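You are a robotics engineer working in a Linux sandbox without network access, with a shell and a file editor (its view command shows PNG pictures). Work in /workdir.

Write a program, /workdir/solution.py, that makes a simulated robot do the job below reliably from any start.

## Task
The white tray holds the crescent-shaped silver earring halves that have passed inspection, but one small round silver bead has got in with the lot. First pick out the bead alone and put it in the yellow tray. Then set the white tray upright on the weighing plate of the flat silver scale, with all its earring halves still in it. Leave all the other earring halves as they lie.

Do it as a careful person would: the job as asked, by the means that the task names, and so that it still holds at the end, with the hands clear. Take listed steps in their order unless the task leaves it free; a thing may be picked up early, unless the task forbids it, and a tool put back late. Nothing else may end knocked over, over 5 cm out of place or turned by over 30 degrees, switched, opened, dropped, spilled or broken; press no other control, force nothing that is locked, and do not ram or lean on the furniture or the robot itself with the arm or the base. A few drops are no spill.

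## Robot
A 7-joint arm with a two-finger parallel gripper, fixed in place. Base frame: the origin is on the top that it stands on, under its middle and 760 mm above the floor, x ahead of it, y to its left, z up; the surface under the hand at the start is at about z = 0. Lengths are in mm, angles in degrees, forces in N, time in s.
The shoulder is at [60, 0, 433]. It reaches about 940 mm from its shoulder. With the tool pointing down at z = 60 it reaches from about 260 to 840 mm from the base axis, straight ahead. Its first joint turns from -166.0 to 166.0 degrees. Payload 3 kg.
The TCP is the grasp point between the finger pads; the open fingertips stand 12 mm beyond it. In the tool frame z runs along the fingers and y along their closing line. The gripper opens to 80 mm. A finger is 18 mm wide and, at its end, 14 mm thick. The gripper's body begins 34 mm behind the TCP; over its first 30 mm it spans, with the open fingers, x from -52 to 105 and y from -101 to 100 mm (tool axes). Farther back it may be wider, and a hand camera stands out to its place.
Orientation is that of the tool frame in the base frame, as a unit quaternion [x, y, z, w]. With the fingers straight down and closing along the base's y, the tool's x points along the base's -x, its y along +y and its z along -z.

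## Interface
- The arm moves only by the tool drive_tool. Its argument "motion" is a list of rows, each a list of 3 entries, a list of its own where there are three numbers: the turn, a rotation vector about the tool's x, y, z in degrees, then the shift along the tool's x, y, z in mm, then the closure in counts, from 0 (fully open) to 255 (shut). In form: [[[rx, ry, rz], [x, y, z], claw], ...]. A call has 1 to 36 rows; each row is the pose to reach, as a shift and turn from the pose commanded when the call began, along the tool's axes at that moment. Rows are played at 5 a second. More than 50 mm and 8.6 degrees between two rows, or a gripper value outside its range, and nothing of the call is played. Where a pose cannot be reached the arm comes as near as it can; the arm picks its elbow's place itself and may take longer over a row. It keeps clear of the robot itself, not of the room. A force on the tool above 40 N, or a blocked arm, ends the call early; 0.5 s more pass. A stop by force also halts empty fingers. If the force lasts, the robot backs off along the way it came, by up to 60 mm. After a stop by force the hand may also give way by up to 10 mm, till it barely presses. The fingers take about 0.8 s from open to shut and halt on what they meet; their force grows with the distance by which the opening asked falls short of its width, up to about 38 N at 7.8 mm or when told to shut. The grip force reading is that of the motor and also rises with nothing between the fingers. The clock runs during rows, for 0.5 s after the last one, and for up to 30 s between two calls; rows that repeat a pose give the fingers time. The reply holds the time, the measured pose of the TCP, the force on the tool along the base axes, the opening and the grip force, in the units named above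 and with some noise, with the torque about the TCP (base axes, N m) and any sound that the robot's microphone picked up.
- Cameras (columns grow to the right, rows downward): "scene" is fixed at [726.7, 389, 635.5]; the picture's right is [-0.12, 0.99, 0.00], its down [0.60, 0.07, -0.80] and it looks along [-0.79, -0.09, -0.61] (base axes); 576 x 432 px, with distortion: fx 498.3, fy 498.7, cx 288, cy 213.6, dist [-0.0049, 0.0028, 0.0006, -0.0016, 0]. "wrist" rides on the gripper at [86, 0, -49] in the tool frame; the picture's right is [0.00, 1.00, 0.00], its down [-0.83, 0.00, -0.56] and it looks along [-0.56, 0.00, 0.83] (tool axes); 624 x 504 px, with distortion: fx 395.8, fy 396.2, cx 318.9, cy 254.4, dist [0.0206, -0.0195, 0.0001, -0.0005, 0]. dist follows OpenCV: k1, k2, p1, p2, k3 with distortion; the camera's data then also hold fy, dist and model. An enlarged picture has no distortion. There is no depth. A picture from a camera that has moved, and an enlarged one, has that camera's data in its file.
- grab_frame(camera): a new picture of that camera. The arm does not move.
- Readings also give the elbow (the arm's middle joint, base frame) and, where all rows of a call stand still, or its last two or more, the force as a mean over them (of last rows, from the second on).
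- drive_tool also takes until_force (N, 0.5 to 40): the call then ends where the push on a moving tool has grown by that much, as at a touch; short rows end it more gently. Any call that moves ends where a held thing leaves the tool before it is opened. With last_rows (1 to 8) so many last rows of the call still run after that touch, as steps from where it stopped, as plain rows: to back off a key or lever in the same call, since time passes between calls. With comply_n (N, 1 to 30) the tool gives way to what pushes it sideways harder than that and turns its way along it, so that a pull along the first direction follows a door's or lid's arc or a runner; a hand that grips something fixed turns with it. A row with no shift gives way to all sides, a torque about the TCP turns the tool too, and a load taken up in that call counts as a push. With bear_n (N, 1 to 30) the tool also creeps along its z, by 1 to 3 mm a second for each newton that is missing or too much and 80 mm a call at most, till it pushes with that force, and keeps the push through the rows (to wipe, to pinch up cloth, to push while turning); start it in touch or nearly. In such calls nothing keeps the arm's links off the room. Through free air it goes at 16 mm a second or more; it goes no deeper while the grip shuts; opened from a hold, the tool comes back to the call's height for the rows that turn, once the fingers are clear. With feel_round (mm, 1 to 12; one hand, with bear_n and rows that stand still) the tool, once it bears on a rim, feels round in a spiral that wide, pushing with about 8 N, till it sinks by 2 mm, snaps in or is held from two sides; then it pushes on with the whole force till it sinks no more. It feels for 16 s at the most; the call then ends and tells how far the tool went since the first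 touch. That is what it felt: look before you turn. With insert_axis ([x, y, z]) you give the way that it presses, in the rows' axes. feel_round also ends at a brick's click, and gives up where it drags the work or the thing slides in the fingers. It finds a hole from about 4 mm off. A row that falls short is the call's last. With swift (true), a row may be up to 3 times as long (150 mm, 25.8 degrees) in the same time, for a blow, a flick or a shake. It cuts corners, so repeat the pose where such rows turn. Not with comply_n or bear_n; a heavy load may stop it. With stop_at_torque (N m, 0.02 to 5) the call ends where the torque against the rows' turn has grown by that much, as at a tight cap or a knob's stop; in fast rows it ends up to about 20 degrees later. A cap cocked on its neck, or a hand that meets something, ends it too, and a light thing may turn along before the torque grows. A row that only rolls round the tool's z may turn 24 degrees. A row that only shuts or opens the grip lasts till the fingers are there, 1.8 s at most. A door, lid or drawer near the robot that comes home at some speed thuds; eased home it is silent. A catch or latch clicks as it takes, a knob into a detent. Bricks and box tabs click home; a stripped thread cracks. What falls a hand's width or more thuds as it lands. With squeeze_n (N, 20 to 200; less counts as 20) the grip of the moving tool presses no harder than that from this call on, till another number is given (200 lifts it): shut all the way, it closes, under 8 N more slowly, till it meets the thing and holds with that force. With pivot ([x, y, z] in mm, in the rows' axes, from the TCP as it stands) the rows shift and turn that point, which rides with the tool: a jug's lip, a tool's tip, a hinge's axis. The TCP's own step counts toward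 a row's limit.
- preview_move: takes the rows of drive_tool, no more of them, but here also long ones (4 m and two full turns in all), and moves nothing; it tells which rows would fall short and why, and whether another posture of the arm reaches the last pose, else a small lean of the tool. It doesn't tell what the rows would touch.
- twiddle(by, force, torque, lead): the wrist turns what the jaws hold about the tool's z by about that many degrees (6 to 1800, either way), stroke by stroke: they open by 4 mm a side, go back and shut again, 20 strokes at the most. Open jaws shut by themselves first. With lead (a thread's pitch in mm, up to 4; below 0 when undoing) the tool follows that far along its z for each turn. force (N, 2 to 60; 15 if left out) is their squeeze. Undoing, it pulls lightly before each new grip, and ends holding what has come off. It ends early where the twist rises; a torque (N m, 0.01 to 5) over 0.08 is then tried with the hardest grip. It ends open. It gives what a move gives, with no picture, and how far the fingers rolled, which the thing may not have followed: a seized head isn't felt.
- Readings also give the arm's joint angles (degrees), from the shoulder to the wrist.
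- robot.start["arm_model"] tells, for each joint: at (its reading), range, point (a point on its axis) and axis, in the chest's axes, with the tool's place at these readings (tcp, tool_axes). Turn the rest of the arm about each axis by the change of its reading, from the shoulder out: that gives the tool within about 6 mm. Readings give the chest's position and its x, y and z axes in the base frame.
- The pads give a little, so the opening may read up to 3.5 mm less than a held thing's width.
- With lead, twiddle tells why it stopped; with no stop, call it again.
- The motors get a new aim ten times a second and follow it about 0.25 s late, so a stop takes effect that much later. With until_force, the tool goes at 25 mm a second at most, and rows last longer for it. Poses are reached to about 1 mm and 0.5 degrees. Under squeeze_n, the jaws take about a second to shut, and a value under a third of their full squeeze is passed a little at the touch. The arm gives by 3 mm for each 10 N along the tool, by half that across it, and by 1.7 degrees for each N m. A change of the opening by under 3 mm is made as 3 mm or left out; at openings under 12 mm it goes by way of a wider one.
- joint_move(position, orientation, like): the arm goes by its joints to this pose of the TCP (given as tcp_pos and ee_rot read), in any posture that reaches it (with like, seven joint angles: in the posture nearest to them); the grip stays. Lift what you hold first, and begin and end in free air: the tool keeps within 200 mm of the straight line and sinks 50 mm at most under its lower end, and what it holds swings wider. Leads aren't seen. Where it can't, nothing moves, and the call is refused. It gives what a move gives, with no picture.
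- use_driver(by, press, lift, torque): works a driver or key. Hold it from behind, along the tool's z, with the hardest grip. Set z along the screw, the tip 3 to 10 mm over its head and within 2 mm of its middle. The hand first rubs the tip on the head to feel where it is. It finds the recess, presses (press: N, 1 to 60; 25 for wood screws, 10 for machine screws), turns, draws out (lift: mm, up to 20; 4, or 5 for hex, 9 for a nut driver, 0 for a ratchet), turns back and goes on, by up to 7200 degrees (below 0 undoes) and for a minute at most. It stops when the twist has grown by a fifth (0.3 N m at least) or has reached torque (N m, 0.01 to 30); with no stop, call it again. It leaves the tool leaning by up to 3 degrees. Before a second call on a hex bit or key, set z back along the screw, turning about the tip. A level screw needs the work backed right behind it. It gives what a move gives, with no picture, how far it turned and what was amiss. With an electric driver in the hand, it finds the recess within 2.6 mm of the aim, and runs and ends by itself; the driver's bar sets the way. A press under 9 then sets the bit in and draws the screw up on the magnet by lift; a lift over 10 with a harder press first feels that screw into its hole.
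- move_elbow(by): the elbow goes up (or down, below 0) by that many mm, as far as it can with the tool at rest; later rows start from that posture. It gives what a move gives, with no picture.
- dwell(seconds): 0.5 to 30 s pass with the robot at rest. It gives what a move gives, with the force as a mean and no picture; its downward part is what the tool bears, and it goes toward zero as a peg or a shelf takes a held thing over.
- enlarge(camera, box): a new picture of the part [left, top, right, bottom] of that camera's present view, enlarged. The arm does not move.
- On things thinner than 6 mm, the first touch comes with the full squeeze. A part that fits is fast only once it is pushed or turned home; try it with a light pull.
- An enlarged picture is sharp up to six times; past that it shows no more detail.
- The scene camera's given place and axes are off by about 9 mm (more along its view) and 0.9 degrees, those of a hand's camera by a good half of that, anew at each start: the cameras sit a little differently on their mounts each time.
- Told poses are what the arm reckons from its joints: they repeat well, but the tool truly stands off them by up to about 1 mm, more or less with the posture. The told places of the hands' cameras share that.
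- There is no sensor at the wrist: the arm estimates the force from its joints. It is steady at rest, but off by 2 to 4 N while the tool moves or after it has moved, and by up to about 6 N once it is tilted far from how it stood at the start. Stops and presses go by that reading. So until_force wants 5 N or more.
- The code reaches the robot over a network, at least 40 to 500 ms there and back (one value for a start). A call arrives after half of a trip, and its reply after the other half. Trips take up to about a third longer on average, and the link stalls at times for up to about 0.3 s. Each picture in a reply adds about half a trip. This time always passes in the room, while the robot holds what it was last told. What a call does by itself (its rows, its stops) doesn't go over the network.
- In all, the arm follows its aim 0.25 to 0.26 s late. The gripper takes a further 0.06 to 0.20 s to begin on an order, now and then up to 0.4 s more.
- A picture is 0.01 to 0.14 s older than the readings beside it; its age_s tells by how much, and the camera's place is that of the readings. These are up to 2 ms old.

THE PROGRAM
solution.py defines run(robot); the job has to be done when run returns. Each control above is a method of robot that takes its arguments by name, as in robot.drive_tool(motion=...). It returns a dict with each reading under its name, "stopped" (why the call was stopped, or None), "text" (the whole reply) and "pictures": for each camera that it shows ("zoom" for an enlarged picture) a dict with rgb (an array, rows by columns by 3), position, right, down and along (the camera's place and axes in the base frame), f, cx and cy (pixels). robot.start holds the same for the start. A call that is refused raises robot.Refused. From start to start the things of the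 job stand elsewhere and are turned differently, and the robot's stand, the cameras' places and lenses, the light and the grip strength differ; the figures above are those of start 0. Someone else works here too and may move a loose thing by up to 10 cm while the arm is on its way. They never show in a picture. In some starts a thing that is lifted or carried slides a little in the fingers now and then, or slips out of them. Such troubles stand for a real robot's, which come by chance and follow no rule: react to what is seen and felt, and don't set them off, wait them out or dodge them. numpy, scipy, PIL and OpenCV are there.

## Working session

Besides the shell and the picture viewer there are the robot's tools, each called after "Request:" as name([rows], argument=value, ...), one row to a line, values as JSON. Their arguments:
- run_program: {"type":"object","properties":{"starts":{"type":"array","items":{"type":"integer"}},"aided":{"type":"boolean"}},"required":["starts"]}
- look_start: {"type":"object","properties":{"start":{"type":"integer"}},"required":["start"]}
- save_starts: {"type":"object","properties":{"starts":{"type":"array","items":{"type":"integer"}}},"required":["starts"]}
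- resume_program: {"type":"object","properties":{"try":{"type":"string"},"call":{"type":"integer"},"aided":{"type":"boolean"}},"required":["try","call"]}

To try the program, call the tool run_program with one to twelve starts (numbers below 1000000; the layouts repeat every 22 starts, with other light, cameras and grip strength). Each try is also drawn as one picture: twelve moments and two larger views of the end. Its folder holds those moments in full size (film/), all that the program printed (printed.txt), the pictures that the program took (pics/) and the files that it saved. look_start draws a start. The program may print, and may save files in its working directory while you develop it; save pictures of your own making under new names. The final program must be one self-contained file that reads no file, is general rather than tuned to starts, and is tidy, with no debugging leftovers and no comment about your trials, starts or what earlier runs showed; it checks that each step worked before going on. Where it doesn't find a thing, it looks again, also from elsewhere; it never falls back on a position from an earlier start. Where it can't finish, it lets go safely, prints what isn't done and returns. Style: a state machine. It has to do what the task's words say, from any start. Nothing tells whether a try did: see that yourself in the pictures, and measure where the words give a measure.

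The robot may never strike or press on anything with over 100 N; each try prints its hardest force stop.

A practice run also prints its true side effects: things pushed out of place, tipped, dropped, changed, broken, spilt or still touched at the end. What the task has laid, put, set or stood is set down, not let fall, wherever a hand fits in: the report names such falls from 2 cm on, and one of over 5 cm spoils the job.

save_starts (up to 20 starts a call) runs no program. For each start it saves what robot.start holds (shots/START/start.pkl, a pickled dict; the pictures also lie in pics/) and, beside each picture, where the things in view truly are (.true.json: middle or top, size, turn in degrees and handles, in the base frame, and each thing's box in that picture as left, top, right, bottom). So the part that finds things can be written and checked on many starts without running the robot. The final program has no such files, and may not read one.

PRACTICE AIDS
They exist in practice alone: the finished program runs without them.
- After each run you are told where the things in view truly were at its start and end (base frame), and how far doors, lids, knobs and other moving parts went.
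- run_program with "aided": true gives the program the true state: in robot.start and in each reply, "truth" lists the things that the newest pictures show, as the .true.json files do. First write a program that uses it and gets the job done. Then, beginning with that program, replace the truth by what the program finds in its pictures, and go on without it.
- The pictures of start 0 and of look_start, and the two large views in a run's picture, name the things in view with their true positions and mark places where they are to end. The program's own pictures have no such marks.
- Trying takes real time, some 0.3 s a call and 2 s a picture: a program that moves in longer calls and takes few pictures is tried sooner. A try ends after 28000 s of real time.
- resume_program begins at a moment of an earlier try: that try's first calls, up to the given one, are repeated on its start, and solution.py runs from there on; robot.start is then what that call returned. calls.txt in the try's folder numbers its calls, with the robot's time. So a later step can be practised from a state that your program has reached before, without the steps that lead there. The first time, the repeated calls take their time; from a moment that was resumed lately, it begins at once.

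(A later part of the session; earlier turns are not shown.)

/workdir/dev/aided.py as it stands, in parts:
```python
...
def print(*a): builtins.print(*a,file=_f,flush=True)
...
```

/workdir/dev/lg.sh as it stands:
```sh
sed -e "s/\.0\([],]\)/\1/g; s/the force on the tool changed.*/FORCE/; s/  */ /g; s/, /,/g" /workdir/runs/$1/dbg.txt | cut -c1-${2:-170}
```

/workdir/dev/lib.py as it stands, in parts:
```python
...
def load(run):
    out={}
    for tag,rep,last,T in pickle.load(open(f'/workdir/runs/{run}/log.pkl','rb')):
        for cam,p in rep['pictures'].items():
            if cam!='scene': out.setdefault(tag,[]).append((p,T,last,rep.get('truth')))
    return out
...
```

Request:
run_program(starts=[1,12,4,3,23], aided=true)

```text
start 1: the program ran to its end; ended at 97 s after 73 calls; force stops 0; side effects: none; picture: runs/038_start1/film.png
truly, at the start (base frame, mm): silver bead middle [62.0, 318.0, 9.0], turned 90.0 degrees; bent parts tray middle [68.0, 484.0, 10.0], turned -85.0 degrees; good parts tray middle [65.0, 315.0, 10.0], turned 93.0 degrees; bench scale pan top [247.0, 384.0, 18.0], turned 92.0 degrees; recast drawer middle [105.0, 742.0, 178.0], slid to 0.0 (shut 0.0, open 105.0); samples drawer middle [105.0, 742.0, 126.0], slid to 0.0 (shut 0.0, open 105.0); bent drawer middle [200.0, 742.0, 178.0], slid to 0.0 (shut 0.0, open 105.0); silver bead middle [216.0, 709.0, 121.0], turned 90.0 degrees; parts shovel middle [179.0, 579.0, 7.0], turned 22.0 degrees; magnifying glass middle [-55.0, 520.0, 9.0], turned 105.0 degrees; set-aside earring half middle [39.0, 346.0, 5.0], turned -50.0 degrees; beads drawer middle [200.0, 742.0, 126.0], slid to 0.0 (shut 0.0, open 105.0); gold drawer middle [105.0, 742.0, 74.0],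 slid to 0.0 (shut 0.0, open 105.0); small parts chest middle [200.0, 746.0, 108.0], turned 0.0 degrees; black drawer middle [200.0, 742.0, 74.0], slid to 0.0 (shut 0.0, open 105.0); rose drawer middle [295.0, 742.0, 178.0], slid to 0.0 (shut 0.0, open 105.0)
truly, at the end (base frame, mm): silver bead middle [67.0, 489.0, 9.0], turned 89.0 degrees; bent parts tray middle [68.0, 484.0, 10.0], turned -85.0 degrees; good parts tray middle [246.0, 387.0, 28.0], turned 2.0 degrees; bench scale pan top [247.0, 384.0, 18.0], turned 92.0 degrees; bench scale tare button middle [349.0, 443.0, 19.0], slid to -0.0 (shut 0.0, open 2.0); set-aside earring half middle [278.0, 413.0, 23.0], turned -141.0 degrees; steel weighing dish middle [325.0, 530.0, 15.0], turned 90.0 degrees; bench scale middle [265.0, 385.0, 9.0], turned 92.0 degrees; set-aside earring half middle [218.0, 417.0, 23.0], turned 149.0 degrees; set-aside earring half middle [205.0, 396.0, 23.0], turned 69.0 degrees; set-aside earring half middle [209.0, 373.0, 23.0], turned -1.0 degrees; tweezers leaf middle [302.0, 269.0, 4.0], turned to -0.0 degrees (shut 0.0, open 6.0); steel tweezers middle [293.0, 264.0, 4.0], turned 168.0 degrees; rings drawer middle [295.0, 742.0, 126.0], slid to 0.0 (shut 0.0, open 105.0); bent drawer middle [200.0, 742.0, 178.0], slid to 0.0 (shut 0.0, open 105.0); parts shovel middle [179.0, 579.0, 7.0], turned 22.0 degrees
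truly, parts that move: recast drawer slides from 0 (shut) to 105 (open) mm: 0 at the start, 0 to 0 on the way, 0 at the end; samples drawer slides from 0 (shut) to 105 (open) mm: 0 at the start, 0 to 0 on the way, 0 at the end; bent drawer slides from 0 (shut) to 105 (open) mm: 0 at the start, 0 to 0 on the way, 0 at the end; beads drawer slides from 0 (shut) to 105 (open) mm: 0 at the start, 0 to 0 on the way, 0 at the end; gold drawer slides from 0 (shut) to 105 (open) mm: 0 at the start, 0 to 0 on the way, 0 at the end; black drawer slides from 0 (shut) to 105 (open) mm: 0 at the start, 0 to 0 on the way, 0 at the end; rose drawer slides from 0 (shut) to 105 (open) mm: 0 at the start, 0 to 0 on the way, 0 at the end; tweezers leaf turns from 0 (shut) to 6 (open) degrees: -0 at the start, -0 to -0 on the way, -0 at the end
Done.

start 12: the program ran to its end; ended at 114 s after 66 calls; force stops 0; side effects: none; picture: runs/038_start12/film.png
truly, at the start (base frame, mm): silver bead middle [304.0, 216.0, 9.0], turned 45.0 degrees; bent parts tray middle [389.0, 304.0, 10.0], turned 43.0 degrees; good parts tray middle [304.0, 212.0, 10.0], turned 48.0 degrees; bench scale pan top [482.0, 132.0, 18.0], turned 47.0 degrees; broken parts tray middle [230.0, 286.0, 10.0], turned 41.0 degrees; magnifying glass middle [364.0, 442.0, 9.0], turned 60.0 degrees; set-aside earring half middle [308.0, 253.0, 5.0], turned -95.0 degrees; set-aside earring half middle [270.0, 189.0, 5.0], turned 115.0 degrees; set-aside earring half middle [289.0, 175.0, 5.0], turned 45.0 degrees
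truly, at the end (base frame, mm): silver bead middle [389.0, 303.0, 8.0], turned 158.0 degrees; bent parts tray middle [389.0, 304.0, 10.0], turned 43.0 degrees; good parts tray middle [483.0, 134.0, 28.0], turned 47.0 degrees; bench scale pan top [482.0, 132.0, 18.0], turned 47.0 degrees; bench scale tare button middle [595.0, 102.0, 19.0], slid to -0.0 (shut 0.0, open 2.0); steel weighing dish middle [640.0, 180.0, 15.0], turned 45.0 degrees; set-aside earring half middle [467.0, 97.0, 23.0], turned 44.0 degrees; bench scale middle [495.0, 120.0, 9.0], turned 47.0 degrees; set-aside earring half middle [487.0, 174.0, 23.0], turned -96.0 degrees; set-aside earring half middle [449.0, 111.0, 23.0], turned 114.0 degrees; set-aside earring half middle [443.0, 135.0, 23.0], turned -166.0 degrees; rose drawer middle [769.0, 351.0, 178.0], slid to 0.0 (shut 0.0, open 105.0); tweezers leaf middle [439.0, 12.0, 4.0], turned to -0.0 degrees (shut 0.0, open 6.0); steel tweezers middle [430.0, 15.0, 4.0], turned 123.0 degrees; rings drawer middle [769.0, 351.0, 126.0], slid to 0.0 (shut 0.0, open 105.0); bent drawer middle [702.0, 419.0, 178.0], slid to 0.0 (shut 0.0, open 105.0)
truly, parts that move: recast drawer slides from 0 (shut) to 105 (open) mm: 0 at the start, 0 to 0 on the way, 0 at the end; bent drawer slides from 0 (shut) to 105 (open) mm: 0 at the start, 0 to 0 on the way, 0 at the end; samples drawer slides from 0 (shut) to 105 (open) mm: 0 at the start, 0 to 0 on the way, 0 at the end; beads drawer slides from 0 (shut) to 105 (open) mm: 0 at the start, 0 to 0 on the way, 0 at the end; rose drawer slides from 0 (shut) to 105 (open) mm: 0 at the start, 0 to 0 on the way, 0 at the end; bench scale tare button slides from 0 (shut) to 2 (open) mm: -0 at the start, -0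 to -0 on the way, -0 at the end; tweezers leaf turns from 0 (shut) to 6 (open) degrees: -0 at the start, -0 to -0 on the way, -0 at the end; gold drawer slides from 0 (shut) to 105 (open) mm: 0 at the start, 0 to 0 on the way, 0 at the end
Done.

start 4: the program ran to its end; ended at 115 s after 75 calls; force stops 0; side effects: none; picture: runs/038_start4/film.png
truly, at the start (base frame, mm): silver bead middle [181.0, -198.0, 9.0], turned -45.0 degrees; bent parts tray middle [273.0, -314.0, 10.0], turned 143.0 degrees; good parts tray middle [177.0, -198.0, 10.0], turned -42.0 degrees; bench scale pan top [97.0, -376.0, 18.0], turned -43.0 degrees; recast drawer middle [451.0, -528.0, 178.0], slid to 0.0 (shut 0.0, open 105.0); magnifying glass middle [407.0, -258.0, 9.0], turned -30.0 degrees; samples drawer middle [451.0, -528.0, 126.0], slid to 0.0 (shut 0.0, open 105.0); broken parts tray middle [251.0, -124.0, 10.0], turned -49.0 degrees; bent drawer middle [384.0, -595.0, 178.0], slid to 0.0 (shut 0.0, open 105.0); lid middle [548.0, -413.0, 51.0], turned -41.0 degrees; gold drawer middle [451.0, -528.0, 74.0], slid to 0.0 (shut 0.0, open 105.0); parts shovel middle [283.0, -466.0, 7.0], turned -113.0 degrees; beads drawer middle [384.0, -595.0, 126.0], slid to 0.0 (shut 0.0, open 105.0); packing box middle [548.0, -413.0, 26.0], turned -41.0 degrees; small parts chest middle [386.0, -598.0, 108.0], turned -135.0 degrees; black drawer middle [384.0, -595.0, 74.0], slid to 0.0 (shut 0.0, open 105.0)
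truly, at the end (base frame, mm): silver bead middle [276.0, -318.0, 9.0], turned -44.0 degrees; bent parts tray middle [273.0, -314.0, 10.0], turned 143.0 degrees; good parts tray middle [101.0, -376.0, 28.0], turned -133.0 degrees; bench scale pan top [97.0, -376.0, 18.0], turned -43.0 degrees; bench scale tare button middle [67.0, -489.0, 19.0], slid to -0.0 (shut 0.0, open 2.0); set-aside earring half middle [97.0, -417.0, 23.0], turned 84.0 degrees; bench scale middle [85.0, -389.0, 9.0], turned -43.0 degrees; steel weighing dish middle [145.0, -534.0, 15.0], turned -45.0 degrees; set-aside earring half middle [141.0, -377.0, 23.0], turned 14.0 degrees; set-aside earring half middle [116.0, -339.0, 23.0], turned -136.0 degrees; tweezers leaf middle [-23.0, -333.0, 4.0], turned to -0.0 degrees (shut 0.0, open 6.0); set-aside earring half middle [135.0, -354.0, 23.0], turned -66.0 degrees; steel tweezers middle [-20.0, -323.0, 4.0], turned 33.0 degrees; rejected broken earring half middle [-116.0, -258.0, 1.0], turned 155.0 degrees; parts shovel middle [283.0, -466.0, 7.0], turned -113.0 degrees; rejected broken earring half middle [-117.0, -248.0, 1.0], turned 85.0 degrees
truly, parts that move: recast drawer slides from 0 (shut) to 105 (open) mm: 0 at the start, 0 to 0 on the way, 0 at the end; samples drawer slides from 0 (shut) to 105 (open) mm: 0 at the start, 0 to 0 on the way, 0 at the end; bent drawer slides from 0 (shut) to 105 (open) mm: 0 at the start, 0 to 0 on the way, 0 at the end; gold drawer slides from 0 (shut) to 105 (open) mm: 0 at the start, 0 to 0 on the way, 0 at the end; beads drawer slides from 0 (shut) to 105 (open) mm: 0 at the start, 0 to 0 on the way, 0 at the end; black drawer slides from 0 (shut) to 105 (open) mm: 0 at the start, 0 to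 0 on the way, 0 at the end; rose drawer slides from 0 (shut) to 105 (open) mm: 0 at the start, 0 to 0 on the way, 0 at the end; bench scale tare button slides from 0 (shut) to 2 (open) mm: -0 at the start, -0 to -0 on the way, -0 at the end
Done.

start 3: the program ran to its end; ended at 40 s after 30 calls; force stops 0; side effects: none; picture: runs/038_start3/film.png
truly, at the start (base frame, mm): silver bead middle [269.0, 181.0, 9.0], turned 45.0 degrees; bent parts tray middle [410.0, 321.0, 10.0], turned 46.0 degrees; good parts tray middle [269.0, 177.0, 10.0], turned 48.0 degrees; bench scale pan top [446.0, 97.0, 18.0], turned 47.0 degrees; set-aside earring half middle [272.0, 218.0, 5.0], turned -95.0 degrees; magnifying glass middle [329.0, 407.0, 9.0], turned 60.0 degrees; recast drawer middle [599.0, 451.0, 178.0], slid to 0.0 (shut 0.0, open 105.0); broken parts tray middle [195.0, 251.0, 10.0], turned 41.0 degrees; samples drawer middle [599.0, 451.0, 126.0], slid to 0.0 (shut 0.0, open 105.0); set-aside earring half middle [253.0, 140.0, 5.0], turned 45.0 degrees; parts shovel middle [536.0, 283.0, 7.0], turned -23.0 degrees; bent drawer middle [666.0, 383.0, 178.0], slid to 0.0 (shut 0.0, open 105.0); lid middle [484.0, 548.0, 51.0], turned 49.0 degrees; gold drawer middle [599.0, 451.0, 74.0], slid to 0.0 (shut 0.0, open 105.0); beads drawer middle [666.0, 383.0, 126.0], slid to 0.0 (shut 0.0, open 105.0); bench scale middle [460.0, 85.0, 9.0], turned 47.0 degrees
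truly, at the end (base frame, mm): silver bead middle [312.0, 189.0, 9.0], turned 57.0 degrees; bent parts tray middle [410.0, 321.0, 10.0], turned 46.0 degrees; good parts tray middle [269.0, 177.0, 10.0], turned 48.0 degrees; bench scale pan top [446.0, 97.0, 18.0], turned 47.0 degrees; set-aside earring half middle [272.0, 218.0, 5.0], turned -95.0 degrees; set-aside earring half middle [253.0, 140.0, 5.0], turned 45.0 degrees; set-aside earring half middle [234.0, 154.0, 5.0], turned 115.0 degrees; set-aside earring half middle [228.0, 177.0, 5.0], turned -165.0 degrees; broken parts tray middle [195.0, 251.0, 10.0], turned 41.0 degrees; bench scale middle [460.0, 85.0, 9.0], turned 47.0 degrees; tweezers leaf middle [404.0, -23.0, 4.0], turned to -0.0 degrees (shut 0.0, open 6.0); steel tweezers middle [394.0, -20.0, 4.0], turned 123.0 degrees; magnifying glass middle [329.0, 407.0, 9.0], turned 60.0 degrees; parts shovel middle [536.0, 283.0, 7.0], turned -23.0 degrees; bench scale tare button middle [560.0, 66.0, 19.0], slid to -0.0 (shut 0.0, open 2.0); steel weighing dish middle [605.0, 145.0, 15.0], turned 45.0 degrees
truly, parts that move: recast drawer slides from 0 (shut) to 105 (open) mm: 0 at the start, 0 to 0 on the way, 0 at the end; samples drawer slides from 0 (shut) to 105 (open) mm: 0 at the start, 0 to 0 on the way, 0 at the end; bent drawer slides from 0 (shut) to 105 (open) mm: 0 at the start, 0 to 0 on the way, 0 at the end; gold drawer slides from 0 (shut) to 105 (open) mm: 0 at the start, 0 to 0 on the way, 0 at the end; beads drawer slides from 0 (shut) to 105 (open) mm: 0 at the start, 0 to 0 on the way, 0 at the end; bench scale tare button slides from 0 (shut) to 2 (open) mm: -0 at the start, -0 to -0 on the way, -0 at the end; tweezers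 leaf turns from 0 (shut) to 6 (open) degrees: -0 at the start, -0 to -0 on the way, -0 at the end
Stopped: the fingers have no room round the bead.
Not done: the bead is not in the yellow tray; the white tray is not on the scale.

start 23: the program ran to its end; ended at 43 s after 30 calls; force stops 0; side effects: none; picture: runs/038_start23/film.png
truly, at the start (base frame, mm): silver bead middle [62.0, 318.0, 9.0], turned 90.0 degrees; bent parts tray middle [68.0, 484.0, 10.0], turned -85.0 degrees; good parts tray middle [65.0, 315.0, 10.0], turned 93.0 degrees; bench scale pan top [247.0, 384.0, 18.0], turned 92.0 degrees; broken parts tray middle [-40.0, 315.0, 10.0], turned 86.0 degrees; set-aside earring half middle [38.0, 346.0, 5.0], turned -50.0 degrees; set-aside earring half middle [57.0, 275.0, 5.0], turned 160.0 degrees; set-aside earring half middle [80.0, 278.0, 5.0], turned 90.0 degrees; magnifying glass middle [-55.0, 520.0, 9.0], turned 105.0 degrees
truly, at the end (base frame, mm): silver bead middle [62.0, 318.0, 9.0], turned 90.0 degrees; bent parts tray middle [68.0, 484.0, 10.0], turned -85.0 degrees; good parts tray middle [65.0, 315.0, 10.0], turned 93.0 degrees; bench scale pan top [247.0, 384.0, 18.0], turned 92.0 degrees; long plastic bag middle [308.0, -446.0, 4.0]
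Stopped: the arm finds no way to the trays.
Not done: the bead is not in the yellow tray; the white tray is not on the scale.
```

```bash
cd /workdir && for s in 1 12 4 3 23; do echo == $s; sh dev/lg.sh 038_start$s 150 | sed -n '/FAULT/,/check_bead State.FIND_SC/p' | grep -E "State\.|can_reach|feel_down|find_bead|FORCE|still_there|spot_tray \(None" | cut -c1-70 | tr '\n' '|'; echo; grep -A12 FAULT runs/038_start$s/dbg.txt | grep -m1 pic; done
```

```text
== 1
 38.3 find_bead None | 42.2 find_bead [70,364,8.5] | 42.2 find_bead State.PICK_BEAD | 42.2 can_reach True | 47.6 still_there True | 50.1 feel_down True | 53.3 pick_bead State.PLACE_BEAD | 55.0 still_there True | 57.4 feel_down True | 58.8 place_bead State.CHECK_BEAD | 62.8 find_bead [67.3,489.6,8.5] | 62.8 check_bead State.FIND_SCALE |
 38.3  pic 13 W [65.0, 315.0, 10.0] 93.0 0 B [70.0, 362.0, 9.0]
== 12
 46.5 find_bead [323.7,199.4,8.5] | 46.5 find_bead State.PICK_BEAD | 46.5 can_reach True | 51.0 still_there True | 54.6 feel_down True | 58.1 pick_bead State.PLACE_BEAD | 60.1 still_there True | 63.3 feel_down True | 65.1 place_bead State.CHECK_BEAD | 69.3 find_bead [388.3,302.6,8.5] | 69.3 check_bead State.FIND_SCALE |
 46.5  pic 13 W [304.0, 212.0, 10.0] 48.0 0 B [324.0, 200.0, 8.0]
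== 4
 38.5 find_bead None | 43.2 find_bead [206.6,-235,8.5] | 43.2 find_bead State.PICK_BEAD | 43.2 can_reach True | 48.6 find_bead [206.6,-235.5,8.5] | 51.5 feel_down True | 54.7 pick_bead State.PLACE_BEAD | 56.5 still_there True | 59.2 feel_down True | 60.9 place_bead State.CHECK_BEAD | 67.1 find_bead [276,-317.1,8.5] | 67.1 check_bead State.FIND_SCALE |
 38.5  pic 13 W [177.0, -198.0, 10.0] -42.0 0 B [206.0, -236.0, 9.0]
== 3
 38.8 find_bead [312,188.7,8.5] | 38.8 find_bead State.PICK_BEAD | 38.8 pick_bead State.MAKE_ROOM |
 38.8  pic 13 W [269.0, 177.0, 10.0] 48.0 0 B [312.0, 189.0, 9.0]
== 23
```

```bash
cd /workdir && sh dev/lg.sh 038_start23 230; echo; sh dev/lg.sh 032_start23 200 | head -24; python3 - <<'EOF'
import pickle
d=pickle.load(open('/workdir/shots/23/start.pkl','rb'))
print(d['tcp_pos'],d['joint angles'],d['ee_rot'])
for j in d['arm_model']['joints'] if isinstance(d['arm_model'],dict) and 'joints' in d['arm_model'] else [d['arm_model']]: print(j)
EOF
```

```text
 0.0 spot (15,32,0)
 0.0 pic 1 W [65,315,10] 93.0 0 B [62,318,9]
 0.0 find_by_colour (1.00 P(60,475.8,0.0 h96.0 t0.0)) 
 0.0 find_by_colour (0.98 P(57.2,299.8,0.0 h90.0 t0.0)) 
 2.3 drive 3 [-90.5,323.1,310.3] -180 [51,-51,68,157,55,62,75] Fz -0.6 w 80.1 
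 2.3 joint_move REFUSED it found no way there; nothing moved
 5.0 drive 9 [-90.5,322.5,419.9] 180 [49,-63,55,149,47,83,74] Fz -0.8 w 80.1 
 8.0 drive 10 [-177.4,508.4,419.7] 180 [10,-62,79,112,60,89,76] Fz -0.5 w 80.1 
 9.0 move_ 0 [-177.5,508,419.7] -180 [11,-59,80,112,58,87,77] Fz -0.3 w 80.1 [('out of reach,approached as far as the arm can','row 1')]
 9.0 joint_move REFUSED it found no way there; nothing moved
 12.1 drive 11 [-369.4,359.8,420.2] -155 [36,-61,80,112,59,88,76] Fz 0.0 w 80.1 
 13.8 move_ 0 [-368.9,360.8,420.6] -155 [40,-26,92,115,29,66,94] Fz -0.6 w 80.1 [('out of reach,approached as far as the arm can','row 1')]
 13.8 joint_move REFUSED it found no way there; nothing moved
 16.8 drive 11 [-480.8,144.7,420.3] -130 [65,-28,91,116,30,67,94] Fz -0.4 w 80.1 
 18.1 move_ 0 [-480.7,145.2,420.3] -130 [60,-11,102,117,12,61,106] Fz -0.1 w 80.1 [('out of reach,approached as far as the arm can','row 1')]
 18.1 joint_move REFUSED it found no way there; nothing moved
 21.2 drive 11 [-490.5,-97.3,420.9] -105 [89,-17,96,116,20,63,101] Fz -0.9 w 80.1 
 22.3 move_ 0 [-491.4,-97.4,420.8] -105 [85,-12,102,116,14,62,105] Fz -0.6 w 80.1 [('out of reach,approached as far as the arm can','row 1')]
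 22.3 joint_move REFUSED it found no way there; nothing moved
 25.4 drive 11 [-398.6,-321,419.7] -80 [113,-17,97,116,19,63,102] Fz -0.6 w 80.1 
 26.5 move_ 0 [-398.5,-320.9,419.7] -80 [110,-12,102,116,13,62,106] Fz 0.0 w 80.1 [('out of reach,approached as far as the arm can','row 1')]
 26.5 joint_move REFUSED it found no way there; nothing moved
 29.6 drive 11 [-219.8,-485.1,420.4] -55 [139,-18,96,116,20,63,101] Fz 0.0 w 80.1 
 30.7 move_ 0 [-220.1,-484.8,420.6] -55 [136,-13,100,117,14,62,105] Fz -0.3 w 80.1 [('out of reach,approached as far as the arm can','row 1')]
 30.7 joint_move REFUSED it found no way there; nothing moved
 33.8 drive 11 [11.2,-557.5,419.1] -30 [163,-18,97,116,20,64,101] Fz -0.3 w 80.1 
 34.9 move_ 0 [10.9,-557.4,419.2] -30 [160,-12,102,116,14,62,106] Fz -1.5 w 80.1 [('out of reach,approached as far as the arm can','row 1')]
 34.9 joint_move REFUSED it found no way there; nothing moved
 37.9 drive 11 [251.5,-525.4,420.3] -5 [152,-3,137,117,3,60,113] Fz 0.1 w 80.1 
 38.9 move_ 0 [251.3,-525.4,420.2] -5 [152,-3,137,117,3,60,113] Fz 0.1 w 80.1 [('out of reach,approached as far as the arm can','row 1')]
 38.9 joint_move REFUSED it found no way there; nothing moved
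 42.0 drive 11 [455.6,-394.7,419.6] 20 [165,-3,150,117,2,61,114] Fz 0.2 w 80.1 
 42.9 move_ 0 [455.4,-394.8,419.6] 20 [165,-3,150,117,2,61,114] Fz 0.2 w 80.1 [('out of reach,approached as far as the arm can','row 1')]

 0.0 pic 1 W [65,315,10] 93.0 0 B [62,318,9]
 0.0 find_by_colour (1.00 P(60,475.8,0.0 h96.0 t0.0)) 
 0.0 find_by_colour (0.98 P(57.2,299.8,0.0 h90.0 t0.0)) 
 2.6 drive 3 [-90.5,323.1,310.1] -180 [51,-51,68,157,55,62,75] Fz -1.0 w 80.1 
 2.6 joint_move REFUSED it found no way there; nothing moved
 5.3 drive 9 [-90.6,323.2,420.2] 180 [49,-63,55,149,47,83,74] Fz 0.0 w 80.1 
 8.3 drive 10 [-176.9,507.6,419.4] 180 [10,-62,79,112,60,89,76] Fz 0.0 w 80.1 
 9.3 move_ 0 [-177,507.3,419.4] -180 [11,-60,80,112,58,87,77] Fz -0.7 w 80.1 [('out of reach,approached as far as the arm can','row 1')]
 9.3 joint_move REFUSED it found no way there; nothing moved
 12.4 drive 11 [-369.2,360.2,420.4] -155 [36,-61,80,112,59,88,76] Fz -0.2 w 80.1 
 14.1 move_ 0 [-369,360.7,420.2] -155 [40,-27,92,115,29,67,94] Fz -0.4 w 80.1 [('out of reach,approached as far as the arm can','row 1')]
 14.1 joint_move REFUSED it found no way there; nothing moved
 17.2 drive 11 [-481.2,145.1,420.6] -130 [65,-28,92,115,30,67,94] Fz 1.0 w 80.1 
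 18.5 move_ 0 [-481.4,145.6,420.5] -130 [59,-11,103,117,12,61,106] Fz -0.3 w 80.1 [('out of reach,approached as far as the arm can','row 1')]
 18.5 joint_move REFUSED it found no way there; nothing moved
 21.6 drive 11 [-490.7,-97.2,420.1] -105 [89,-18,96,116,20,63,101] Fz -0.7 w 80.1 
 22.7 move_ 0 [-490.8,-96.9,420.2] -105 [86,-12,101,117,14,62,106] Fz -0.7 w 80.1 [('out of reach,approached as far as the arm can','row 1')]
 22.7 joint_move REFUSED it found no way there; nothing moved
 25.8 drive 11 [-398.4,-321.2,419.8] -80 [113,-17,97,116,19,63,102] Fz -0.4 w 80.1 
 26.9 move_ 0 [-398.6,-320.9,419.9] -80 [110,-12,102,117,13,62,106] Fz -0.6 w 80.1 [('out of reach,approached as far as the arm can','row 1')]
 26.9 joint_move REFUSED it found no way there; nothing moved
 29.9 drive 11 [-220.2,-484.9,420] -55 [138,-18,96,116,20,63,100] Fz -0.5 w 80.1 
 31.0 move_ 0 [-220.1,-484.8,420.4] -55 [136,-13,100,116,14,62,104] Fz 0.5 w 80.1 [('out of reach,approached as far as the arm can','row 1')]
 39.2 joint 0 [109.6,447.3,310.3] 63 [82,-6,1,146,0,40,-160] Fz 0.3 w 80.1 
[-91.0, 323.2, 281.8] [48.4, -48.8, 74.1, 158.2, 58.9, 57.7, 73.4] [0.0, 1.0, 0.0, 0.0]
{'at': [48.41, -48.81, 74.07, 158.19, 58.9, 57.67, 73.4], 'range': [[-164.0, 164.0], [-99.0, 99.0], [-164.0, 164.0], [6.0, 174.0], [-164.0, 164.0], [-33.0, 179.0], [-209.0, 119.0]], 'point': [[60.0, 0.0, 0.0], [60.0, 0.0, 0.0], [-97.8, -177.9, 208.1], [-147.3, -114.1, 225.2], [-115.9, 239.0, 55.9], [-115.9, 239.0, 55.9], [-90.8, 323.3, -51.1]], 'axis': [[0.0, 0.0, 1.0], [-0.748, 0.6637, 0.0], [-0.4995, -0.5629, 0.6586], [-0.6257, -0.2914, -0.7236], [0.241, 0.81, -0.5347], [-0.9584, 0.2853, 0.0001], [0.0, 0.0001, -1.0]], 'slides': [False, False, False, False, False, False, False], 'tcp': [-90.8, 323.3, -151.1], 'tool_axes': [[-1.0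, -0.0004, 0.0], [-0.0004, 1.0, 0.0001], [0.0, 0.0001, -1.0]]}
```

View /workdir/runs/038_start23/film.png

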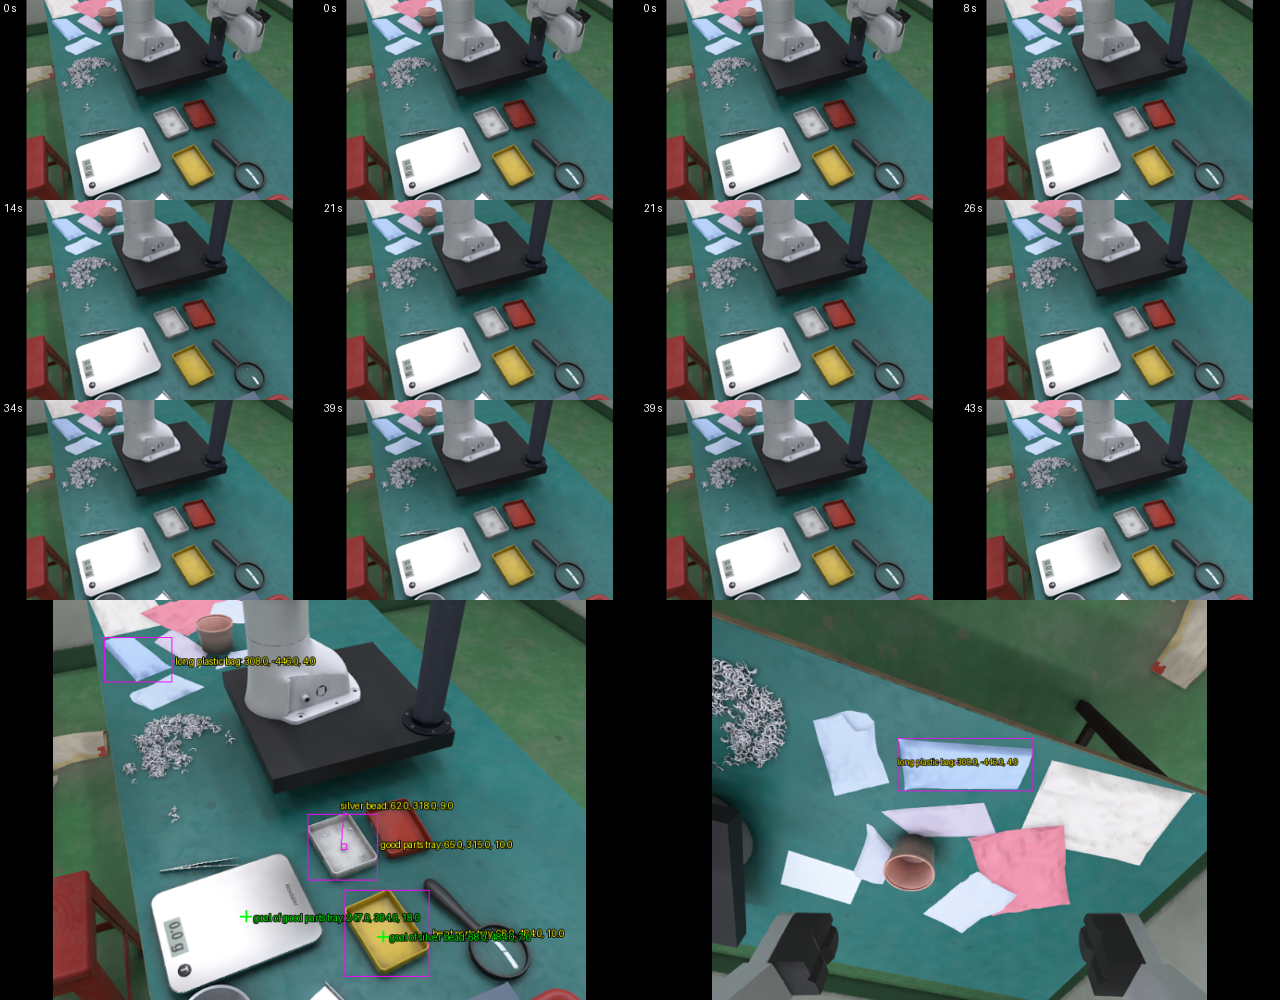

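```bash
cd /workdir && ls runs | grep -E "start(23|177|10|45|67|89|111|133|155)$"; ls dev; for r in $(ls runs | grep -E "start(23|177)$"); do echo "== $r"; head -c 900 runs/$r/printed.txt; done 2>/dev/null | head -80; python3 - <<'EOF'
import pickle,glob,os
import numpy as np
rows=[]
for f in glob.glob('/workdir/shots/*/start.pkl'):
    s=int(f.split('/')[-2]);d=pickle.load(open(f,'rb'))
    rows.append((s%22,s,np.round(d['tcp_pos']).astype(int).tolist(),np.round(d['joint angles']).astype(int).tolist()))
for r in sorted(rows): print(r[0],r[1],*r[2],'|',*r[3])
EOF
```

```text
006_start10
006_start23
009_start10
010_start10
011_start10
018_start10
020_start10
021_start23
023_start177
023_start23
024_start177
024_start23
027_start177
027_start23
028_start177
028_start23
032_start10
032_start177
032_start23
034_start155
038_start23
aided.py
base.py
build.sh
carry.py
colours.py
ed.py
fault_bead.py
fault_wall.py
fk.py
halftest.py
hold.py
hover.py
lg.sh
lib.py
lib2.py
lookup.py
mont.py
mounts.pkl
pinch.py
pinch2.py
reach.py
show.py
span.py
t_bead.py
t_feat.py
t_fit.py
t_form.py
t_geo.py
t_obst.py
t_patch.py
t_post.py
t_scene.py
t_sink.py
tilttest.py
untangle.py
untangle2.py
untangle3.py
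untangle4.py
wrap.py
== 006_start23
== 021_start23
== 023_start177
== 023_start23
== 024_start177
== 024_start23
== 027_start177
== 027_start23
== 028_start177
== 028_start23
== 032_start177
Done.
== 032_start23
Done.
== 038_start23
Stopped: the arm finds no way to the trays.
Not done: the bead is not in the yellow tray; the white tray is not on the scale.
0 0 -196 519 335 | 129 12 -13 118 4 50 114
0 22 -49 408 334 | 69 -16 37 149 14 45 95
0 44 140 464 233 | 80 8 0 143 0 29 80
0 66 188 406 263 | 70 -3 3 151 0 32 72
0 88 -146 348 292 | 20 61 99 148 -67 70 -193
0 110 484 281 315 | 33 3 0 134 0 43 34
0 132 483 284 284 | 34 6 0 135 0 39 34
0 154 489 273 291 | 31 5 2 135 0 40 32
0 176 478 291 278 | 34 7 0 135 0 38 35
1 1 73 495 284 | 88 4 0 138 0 38 88
1 23 -91 323 282 | 48 -49 74 158 59 58 73
1 45 332 353 245 | 52 3 0 148 0 30 52
1 67 421 370 338 | 45 2 0 131 0 47 46
1 89 -140 467 312 | 123 3 -10 134 1 43 113
1 111 427 229 244 | 31 1 1 150 0 29 32
1 133 323 362 268 | 54 -1 0 147 0 33 54
1 155 89 505 315 | 87 2 0 134 0 43 87
1 177 -272 490 253 | 8 -54 107 114 61 63 87
2 2 467 310 330 | 37 2 1 133 0 46 37
2 24 121 405 297 | 78 -11 4 153 1 38 81
3 3 332 308 305 | 47 -12 2 152 1 39 48
3 25 440 346 328 | 42 2 1 132 0 45 42
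4 4 336 -260 337 | -43 -21 0 156 0 45 -43
4 26 398 -244 286 | -36 -8 0 152 0 36 -36
4 48 464 -144 316 | 18 -13 -38 149 -12 42 -11
4 70 -16 -479 231 | -98 10 -1 140 0 30 -99
4 92 158 -526 322 | -79 6 0 128 0 46 -80
4 114 174 -396 232 | -73 0 -1 154 0 26 -74
4 136 475 -93 274 | 42 -8 -56 151 -12 35 -4
4 158 250 -423 318 | -66 -4 0 142 0 42 -66
5 5 347 340 242 | 50 3 0 148 0 29 50
5 27 451 283 305 | 35 0 1 140 0 41 36
6 6 476 94 289 | 10 -7 3 150 0 36 12
6 28 265 378 272 | 58 -4 3 150 0 33 61
7 7 457 324 297 | 39 5 1 134 0 41 39
7 29 473 300 276 | 35 7 1 135 0 38 36
8 8 541 8 282 | -22 3 23 140 -2 37 2
8 30 294 412 246 | 60 6 0 143 0 31 60
9 9 535 45 240 | 5 7 0 142 0 30 5
9 31 485 -19 319 | 0 -11 -3 149 -1 41 -2
10 10 266 467 323 | 66 2 0 133 0 44 66
10 32 560 -20 241 | -3 10 1 138 0 32 -2
11 11 265 334 339 | 56 -19 2 154 1 45 58
11 33 501 -39 295 | 21 -6 -26 147 -4 38 -2
12 12 160 433 312 | 74 -7 3 146 1 41 77
12 34 329 314 279 | 47 -7 2 153 0 34 49
13 13 450 332 309 | 40 4 0 133 0 43 40
13 35 168 512 246 | 78 13 0 133 0 34 78
14 14 481 259 325 | 30 0 1 136 0 44 32
14 36 453 328 305 | 39 4 1 134 0 42 40
15 15 438 337 268 | 42 8 0 136 0 36 42
15 37 522 3 328 | 2 -6 -2 142 0 44 1
16 16 148 534 294 | 80 10 0 128 0 42 81
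16 38 554 13 233 | 2 11 0 139 0 31 2
17 17 222 419 281 | 67 -2 2 146 0 36 69
17 39 169 418 267 | 74 -3 2 150 0 33 75
18 18 485 280 263 | 33 9 0 136 0 36 33
19 19 324 388 232 | 54 8 2 143 -1 29 56
20 20 521 17 247 | 1 4 1 145 0 31 2
21 21 477 88 323 | 10 -11 2 149 1 42 11
```

```bash
cd /workdir && for f in untangle untangle2 untangle3 untangle4 t_post fk; do echo "## $f"; cat dev/$f.py | cut -c1-200; done; for r in 021_start23 023_start23 024_start23 027_start23; do echo "== $r"; ls runs/$r | tr '\n' ' '; [ -f runs/$r/dbg.txt ] && sh dev/lg.sh $r 140 | head -22; done
```

```text
## untangle
import builtins
_f=open('dbg.txt','w');_g=open('ev.txt','w')
def print(*a): builtins.print(*a,file=_f,flush=True)
def ev(*a): builtins.print(*a,file=_g,flush=True)
def run(robot):
    a=Arm(robot)
    def st(tag): ev(tag,a.last['time_s'],a.last['tcp_pos'],round(a.heading),np.round(a.last['joint angles']).astype(int).tolist(),a.last['elbow'],a.last['stopped'])
    def jm(p,h):
        az=azim(p)
        try:
            a.note(robot.joint_move(position=list(map(float,p)),orientation=Rot.from_matrix(down(h)).as_quat().tolist(),like=[az,0,0,150,0,30,wrap(180+az-h+45)-45]),'jm');st('jm');return True
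        except robot.Refused as e: ev('refused',e);return False
    def shift(p):
        n=int(np.ceil(np.linalg.norm(p-a.p)/40));d=a.R.T@(p-a.p)
        a.note(robot.drive_tool(motion=[[[0,0,0],(d*k/n).tolist(),0] for k in range(1,n+1)]),'m');st('shift')
    c=np.array(a.truth['good parts tray']['centre'])*[1,1,0];az=azim(c);u=unit(az);r=np.hypot(*(c-SH)[:2])
    goal=SH+u*(r+170)+Z*310
    st('start')
    if a.p[2]<305:shift(a.p*[1,1,0]+Z*310)
    shift(SH+u*500+Z*310)
    rep=a.note(robot.move_elbow(by=400),'e');st('elbow')
    if not jm(goal,az):
        jm(SH+u*500+Z*310,az-90);jm(goal,az)
## untangle2
import builtins
_f=open('dbg.txt','w');_g=open('ev.txt','w')
def print(*a): builtins.print(*a,file=_f,flush=True)
def ev(*a): builtins.print(*a,file=_g,flush=True)
def run(robot):
    a=Arm(robot)
    def st(tag): ev(tag,a.last['time_s'],a.last['tcp_pos'],round(a.heading),np.round(a.last['joint angles']).astype(int).tolist(),a.last['elbow'],a.last['stopped'])
    def jm(p,h):
        az=azim(p)
        try:
            a.note(robot.joint_move(position=list(map(float,p)),orientation=Rot.from_matrix(down(h)).as_quat().tolist(),like=[az,0,0,150,0,30,wrap(180+az-h+45)-45]),'jm');st('jm');return True
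        except robot.Refused as e: ev('refused',e);return False
    def shift(p):
        n=int(np.ceil(np.linalg.norm(p-a.p)/40));d=a.R.T@(p-a.p)
        a.note(robot.drive_tool(motion=[[[0,0,0],(d*k/n).tolist(),0] for k in range(1,n+1)]),'m');st('shift')
    c=np.array(a.truth['good parts tray']['centre'])*[1,1,0];az=azim(c);u=unit(az);r=np.hypot(*(c-SH)[:2])
    goal=SH+u*(r+170)+Z*310
    st('start')
    def el(by):
        rep=a.note(robot.move_elbow(by=by),'e');st(f'elbow{by}');ev({k:v for k,v in rep.items() if k not in('truth','text','time_s','tcp_pos','ee_rot','contact_force','ft_torque','width','grip_force',
    el(40);el(100);el(100)
    for z in (400,500,600):
        shift(a.p*[1,1,0]+Z*z);el(100)
        if jm(SH+u*480+Z*z,az): break
    else:
        for q in (SH+u*480+Z*600,SH+unit(az-40)*480+Z*500):
            shift(q);el(100)
            if jm(SH+u*480+Z*400,az): break
## untangle3
import builtins
_f=open('dbg.txt','w');_g=open('ev.txt','w')
def print(*a): builtins.print(*a,file=_f,flush=True)
def ev(*a): builtins.print(*a,file=_g,flush=True)
def run(robot):
    a=Arm(robot)
    def st(tag): ev(tag,a.last['time_s'],a.last['tcp_pos'],round(a.heading),np.round(a.last['joint angles']).astype(int).tolist(),a.last['elbow'],a.last['stopped'],[(k,a.last[k]) for k in a.last if 'r
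    def jm(p,h,like=True):
        az=azim(p);kw=dict(like=[az,0,0,150,0,30,wrap(180+az-h+45)-45]) if like else {}
        try:
            a.note(robot.joint_move(position=list(map(float,p)),orientation=Rot.from_matrix(down(h)).as_quat().tolist(),**kw),'jm');st('jm');return True
        except robot.Refused as e: ev('refused',np.round(p),round(h),like,e);return False
    def rows(d,roll,n=8): return [[[0,0,-roll*k/n],(a.R.T@np.array(d,float)*k/n).tolist(),0] for k in range(1,n+1)]
    def pv(d,roll=0): ev('pv',d,roll,robot.preview_move(motion=rows(d,roll))['text'][:420].replace('\n',' | '))
    def mv(d,roll=0): a.note(robot.drive_tool(motion=rows(d,roll,12)),'m');st(f'mv {d} {roll}')
    def el(by): a.note(robot.move_elbow(by=by),'e');st(f'elbow{by}')
    c=np.array(a.truth['good parts tray']['centre'])*[1,1,0];az=azim(c);u=unit(az);r=np.hypot(*(c-SH)[:2])
    st('start');mv([0,0,330-a.p[2]])
    for d in([200,0,0],[-200,0,0],[0,200,0],[0,-200,0]):pv(d)
    pv([0,0,0],90);pv([0,0,0],-90)
    jm(a.p,a.heading)
    mv([0,0,0],90);el(200);el(200)
    jm(a.p,a.heading)
    jm(SH+u*(r+170)+Z*330,az)
    jm(SH+u*(r+170)+Z*330,az,False)
    el(200)
## untangle4
import builtins
_f=open('dbg.txt','w');_g=open('ev.txt','w')
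def print(*a): builtins.print(*a,file=_f,flush=True)
def ev(*a): builtins.print(*a,file=_g,flush=True)
def run(robot):
    a=Arm(robot)
    def st(tag): ev(tag,a.last['time_s'],a.last['tcp_pos'],round(a.heading),np.round(a.last['joint angles']).astype(int).tolist(),a.last['elbow'],a.last['stopped'],[(k,a.last[k]) for k in a.last if 'r
    def jm(p,h,like=True):
        az=azim(p);kw=dict(like=[az,0,0,150,0,30,wrap(180+az-h+45)-45]) if like else {}
        try:
            a.note(robot.joint_move(position=list(map(float,p)),orientation=Rot.from_matrix(down(h)).as_quat().tolist(),**kw),'jm');st('jm');return True
        except robot.Refused as e: ev('refused',np.round(p),round(h),like,e);return False
    def rows(d,roll,n=8): return [[[0,0,-roll*k/n],(a.R.T@np.array(d,float)*k/n).tolist(),0] for k in range(1,n+1)]
    def pv(d,roll=0): ev('pv',d,roll,robot.preview_move(motion=rows(d,roll))['text'][:420].replace('\n',' | '))
    def mv(d,roll=0): a.note(robot.drive_tool(motion=rows(d,roll,12)),'m');st(f'mv {d} {roll}')
    def el(by): a.note(robot.move_elbow(by=by),'e');st(f'elbow{by}')
    c=np.array(a.truth['good parts tray']['centre'])*[1,1,0];az=azim(c);u=unit(az);r=np.hypot(*(c-SH)[:2])
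    st('start');mv([0,0,420-a.p[2]])
    az0=azim(a.p);mv(SH+unit(az0)*560+Z*420-a.p);el(200)
    for k in range(1,7):
        z=az0+25*k
        mv(SH+unit(z)*560+Z*420-a.p,25);el(200)
        if jm(SH+u*(r+170)+Z*420,az): break
    a.shot('e','scene')
## t_post
exec(open('/workdir/dev/lib.py').read())
np.set_printoptions(suppress=True,precision=0)
obs={23:[(421,133),(437,5)],177:[(866-600,92),(850-600,3)],88:[(1637-1200,153),(1651-1200,3)],1:[(226,611-484),(221,487-484)]}
A=[];b=[]
for n,o in obs.items():
    v=View(pickle.load(open(f'shots/{n}/start.pkl','rb'))['pictures']['scene'])
    d=v.camera.axes@np.r_[(np.array(o[0])*576/600-v.middle)/v.focus,1];d/=np.linalg.norm(d)
    Pm=np.eye(3)-np.outer(d,d);A.append(Pm);b.append(Pm@v.camera.origin);print(n,v.camera.origin,v.camera.origin+d*(105-v.camera.origin[2])/d[2])
print(np.linalg.lstsq(np.vstack(A),np.concatenate(b),rcond=None)[0])
for n in (44,0,22,45,66,67,89,111):
    v=View(pickle.load(open(f'shots/{n}/start.pkl','rb'))['pictures']['scene']);print(n,v.camera.origin)
## fk
exec(open('/workdir/dev/lib.py').read())
np.set_printoptions(suppress=True,precision=0)
s=pickle.load(open('/workdir/shots/23/start.pkl','rb'));m=s['arm_model']
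def fk(q):
    P=np.array(m['point']+[m['tcp']],float);A=np.array(m['axis'],float)
    for i in range(7):
        R=turn(A[i]*(q[i]-m['at'][i]));o=P[i].copy();P[i+1:]=(P[i+1:]-o)@R.T+o;A[i+1:]=A[i+1:]@R.T
    return P+s['chest position'],A
if __name__=='__main__':
  for q in ([48,-49,74,158,59,58,73],[23,-86,76,149,76,94,53],[36,-59,42,123,37,104,71],[8,-54,107,114,61,63,87]):
    P,A=fk(q);w=P[4];a=A[4];t=(160-w[1])/a[1];print(q,'elbow',P[3],'wrist',w,'tcp',P[7],'forearm axis at y=160',w+a*t)
== 021_start23
calls.txt dbg.txt ev.txt film.png log.pkl printed.txt solution.py 1.0 go [-91. 323.2 310. ] 180.0 -> [-90.4,323.4,310.2] -179.9 [51,-51,68,157,55,62,75] F [-0.7,0.6,0.2] w 80.1 0.1 None
6.1 go [ 66.3 400. 200. ] 89.1 -> [-39.6,359,269.6] -80.9 [28,-79,82,153,78,83,-45] F [-1,-0.6,0.3] w 80.1 0.0 None
 {'out of reach,approached as far as the arm can': "row 13 (row 13: the arm would meet the robot's body; short by 3.0 mm and 4.0 degrees)"}
8.3 go [ 65.5 345. 110. ] 89.1 -> [-31.6,358.3,258] -68.4 [26,-87,84,154,84,90,-60] F [-0.8,-0.3,-1] w 21.9 0.0 None
 {'out of reach,approached as far as the arm can': "row 2 (row 2: the arm would meet the robot's body; short by 3.0 mm and 3.0 degrees)"}
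9.6 go [ 65. 315. 55.] 93.0 -> [-31.7,358.3,258] -68.4 [26,-87,84,154,84,90,-60] F [-0.8,-0.4,-0.9] w 21.9 0.0 None
 {'out of reach,approached as far as the arm can': "row 1 (row 1: the arm would meet the robot's body; short by 11.0 mm and 8.0 degrees)"}
18.0 go [ 65.5 345. 110. ] 89.1 -> [-31.6,358.3,257.9] -68.4 [26,-87,84,154,84,90,-60] F [-0.7,-0.3,-0.9] w 79.7 0.1 None
 {'out of reach,approached as far as the arm can': "row 1 (row 1: the arm would meet the robot's body; short by 9.0 mm and 8.0 degrees)"}
18.9 go [306.5 506.3 280. ] 64.0 -> [-31.6,358.3,257.9] -68.4 [26,-87,84,154,84,90,-60] F [-0.8,-0.3,-1] w 79.7 0.0 None
 {'out of reach,approached as far as the arm can': "row 1 (row 1: the arm would meet the robot's body; short by 19.0 mm and 8.0 degrees)"}
20.1 go [ 68.6 518.7 130. ] 89.1 -> [-31.7,358.3,257.9] -68.4 [26,-87,84,154,84,90,-60] F [-0.7,-0.4,-1] w 79.7 0.0 None
 {'out of reach,approached as far as the arm can': "row 1 (row 1: the arm would meet the robot's body; short by 11.0 mm and 8.0 degrees)"}
== 023_start23
calls.txt dbg.txt ev.txt film.png printed.txt solution.py == 024_start23
calls.txt dbg.txt ev.txt film.png printed.txt solution.py == 027_start23
calls.txt dbg.txt ev.txt film.png printed.txt solution.py 
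```

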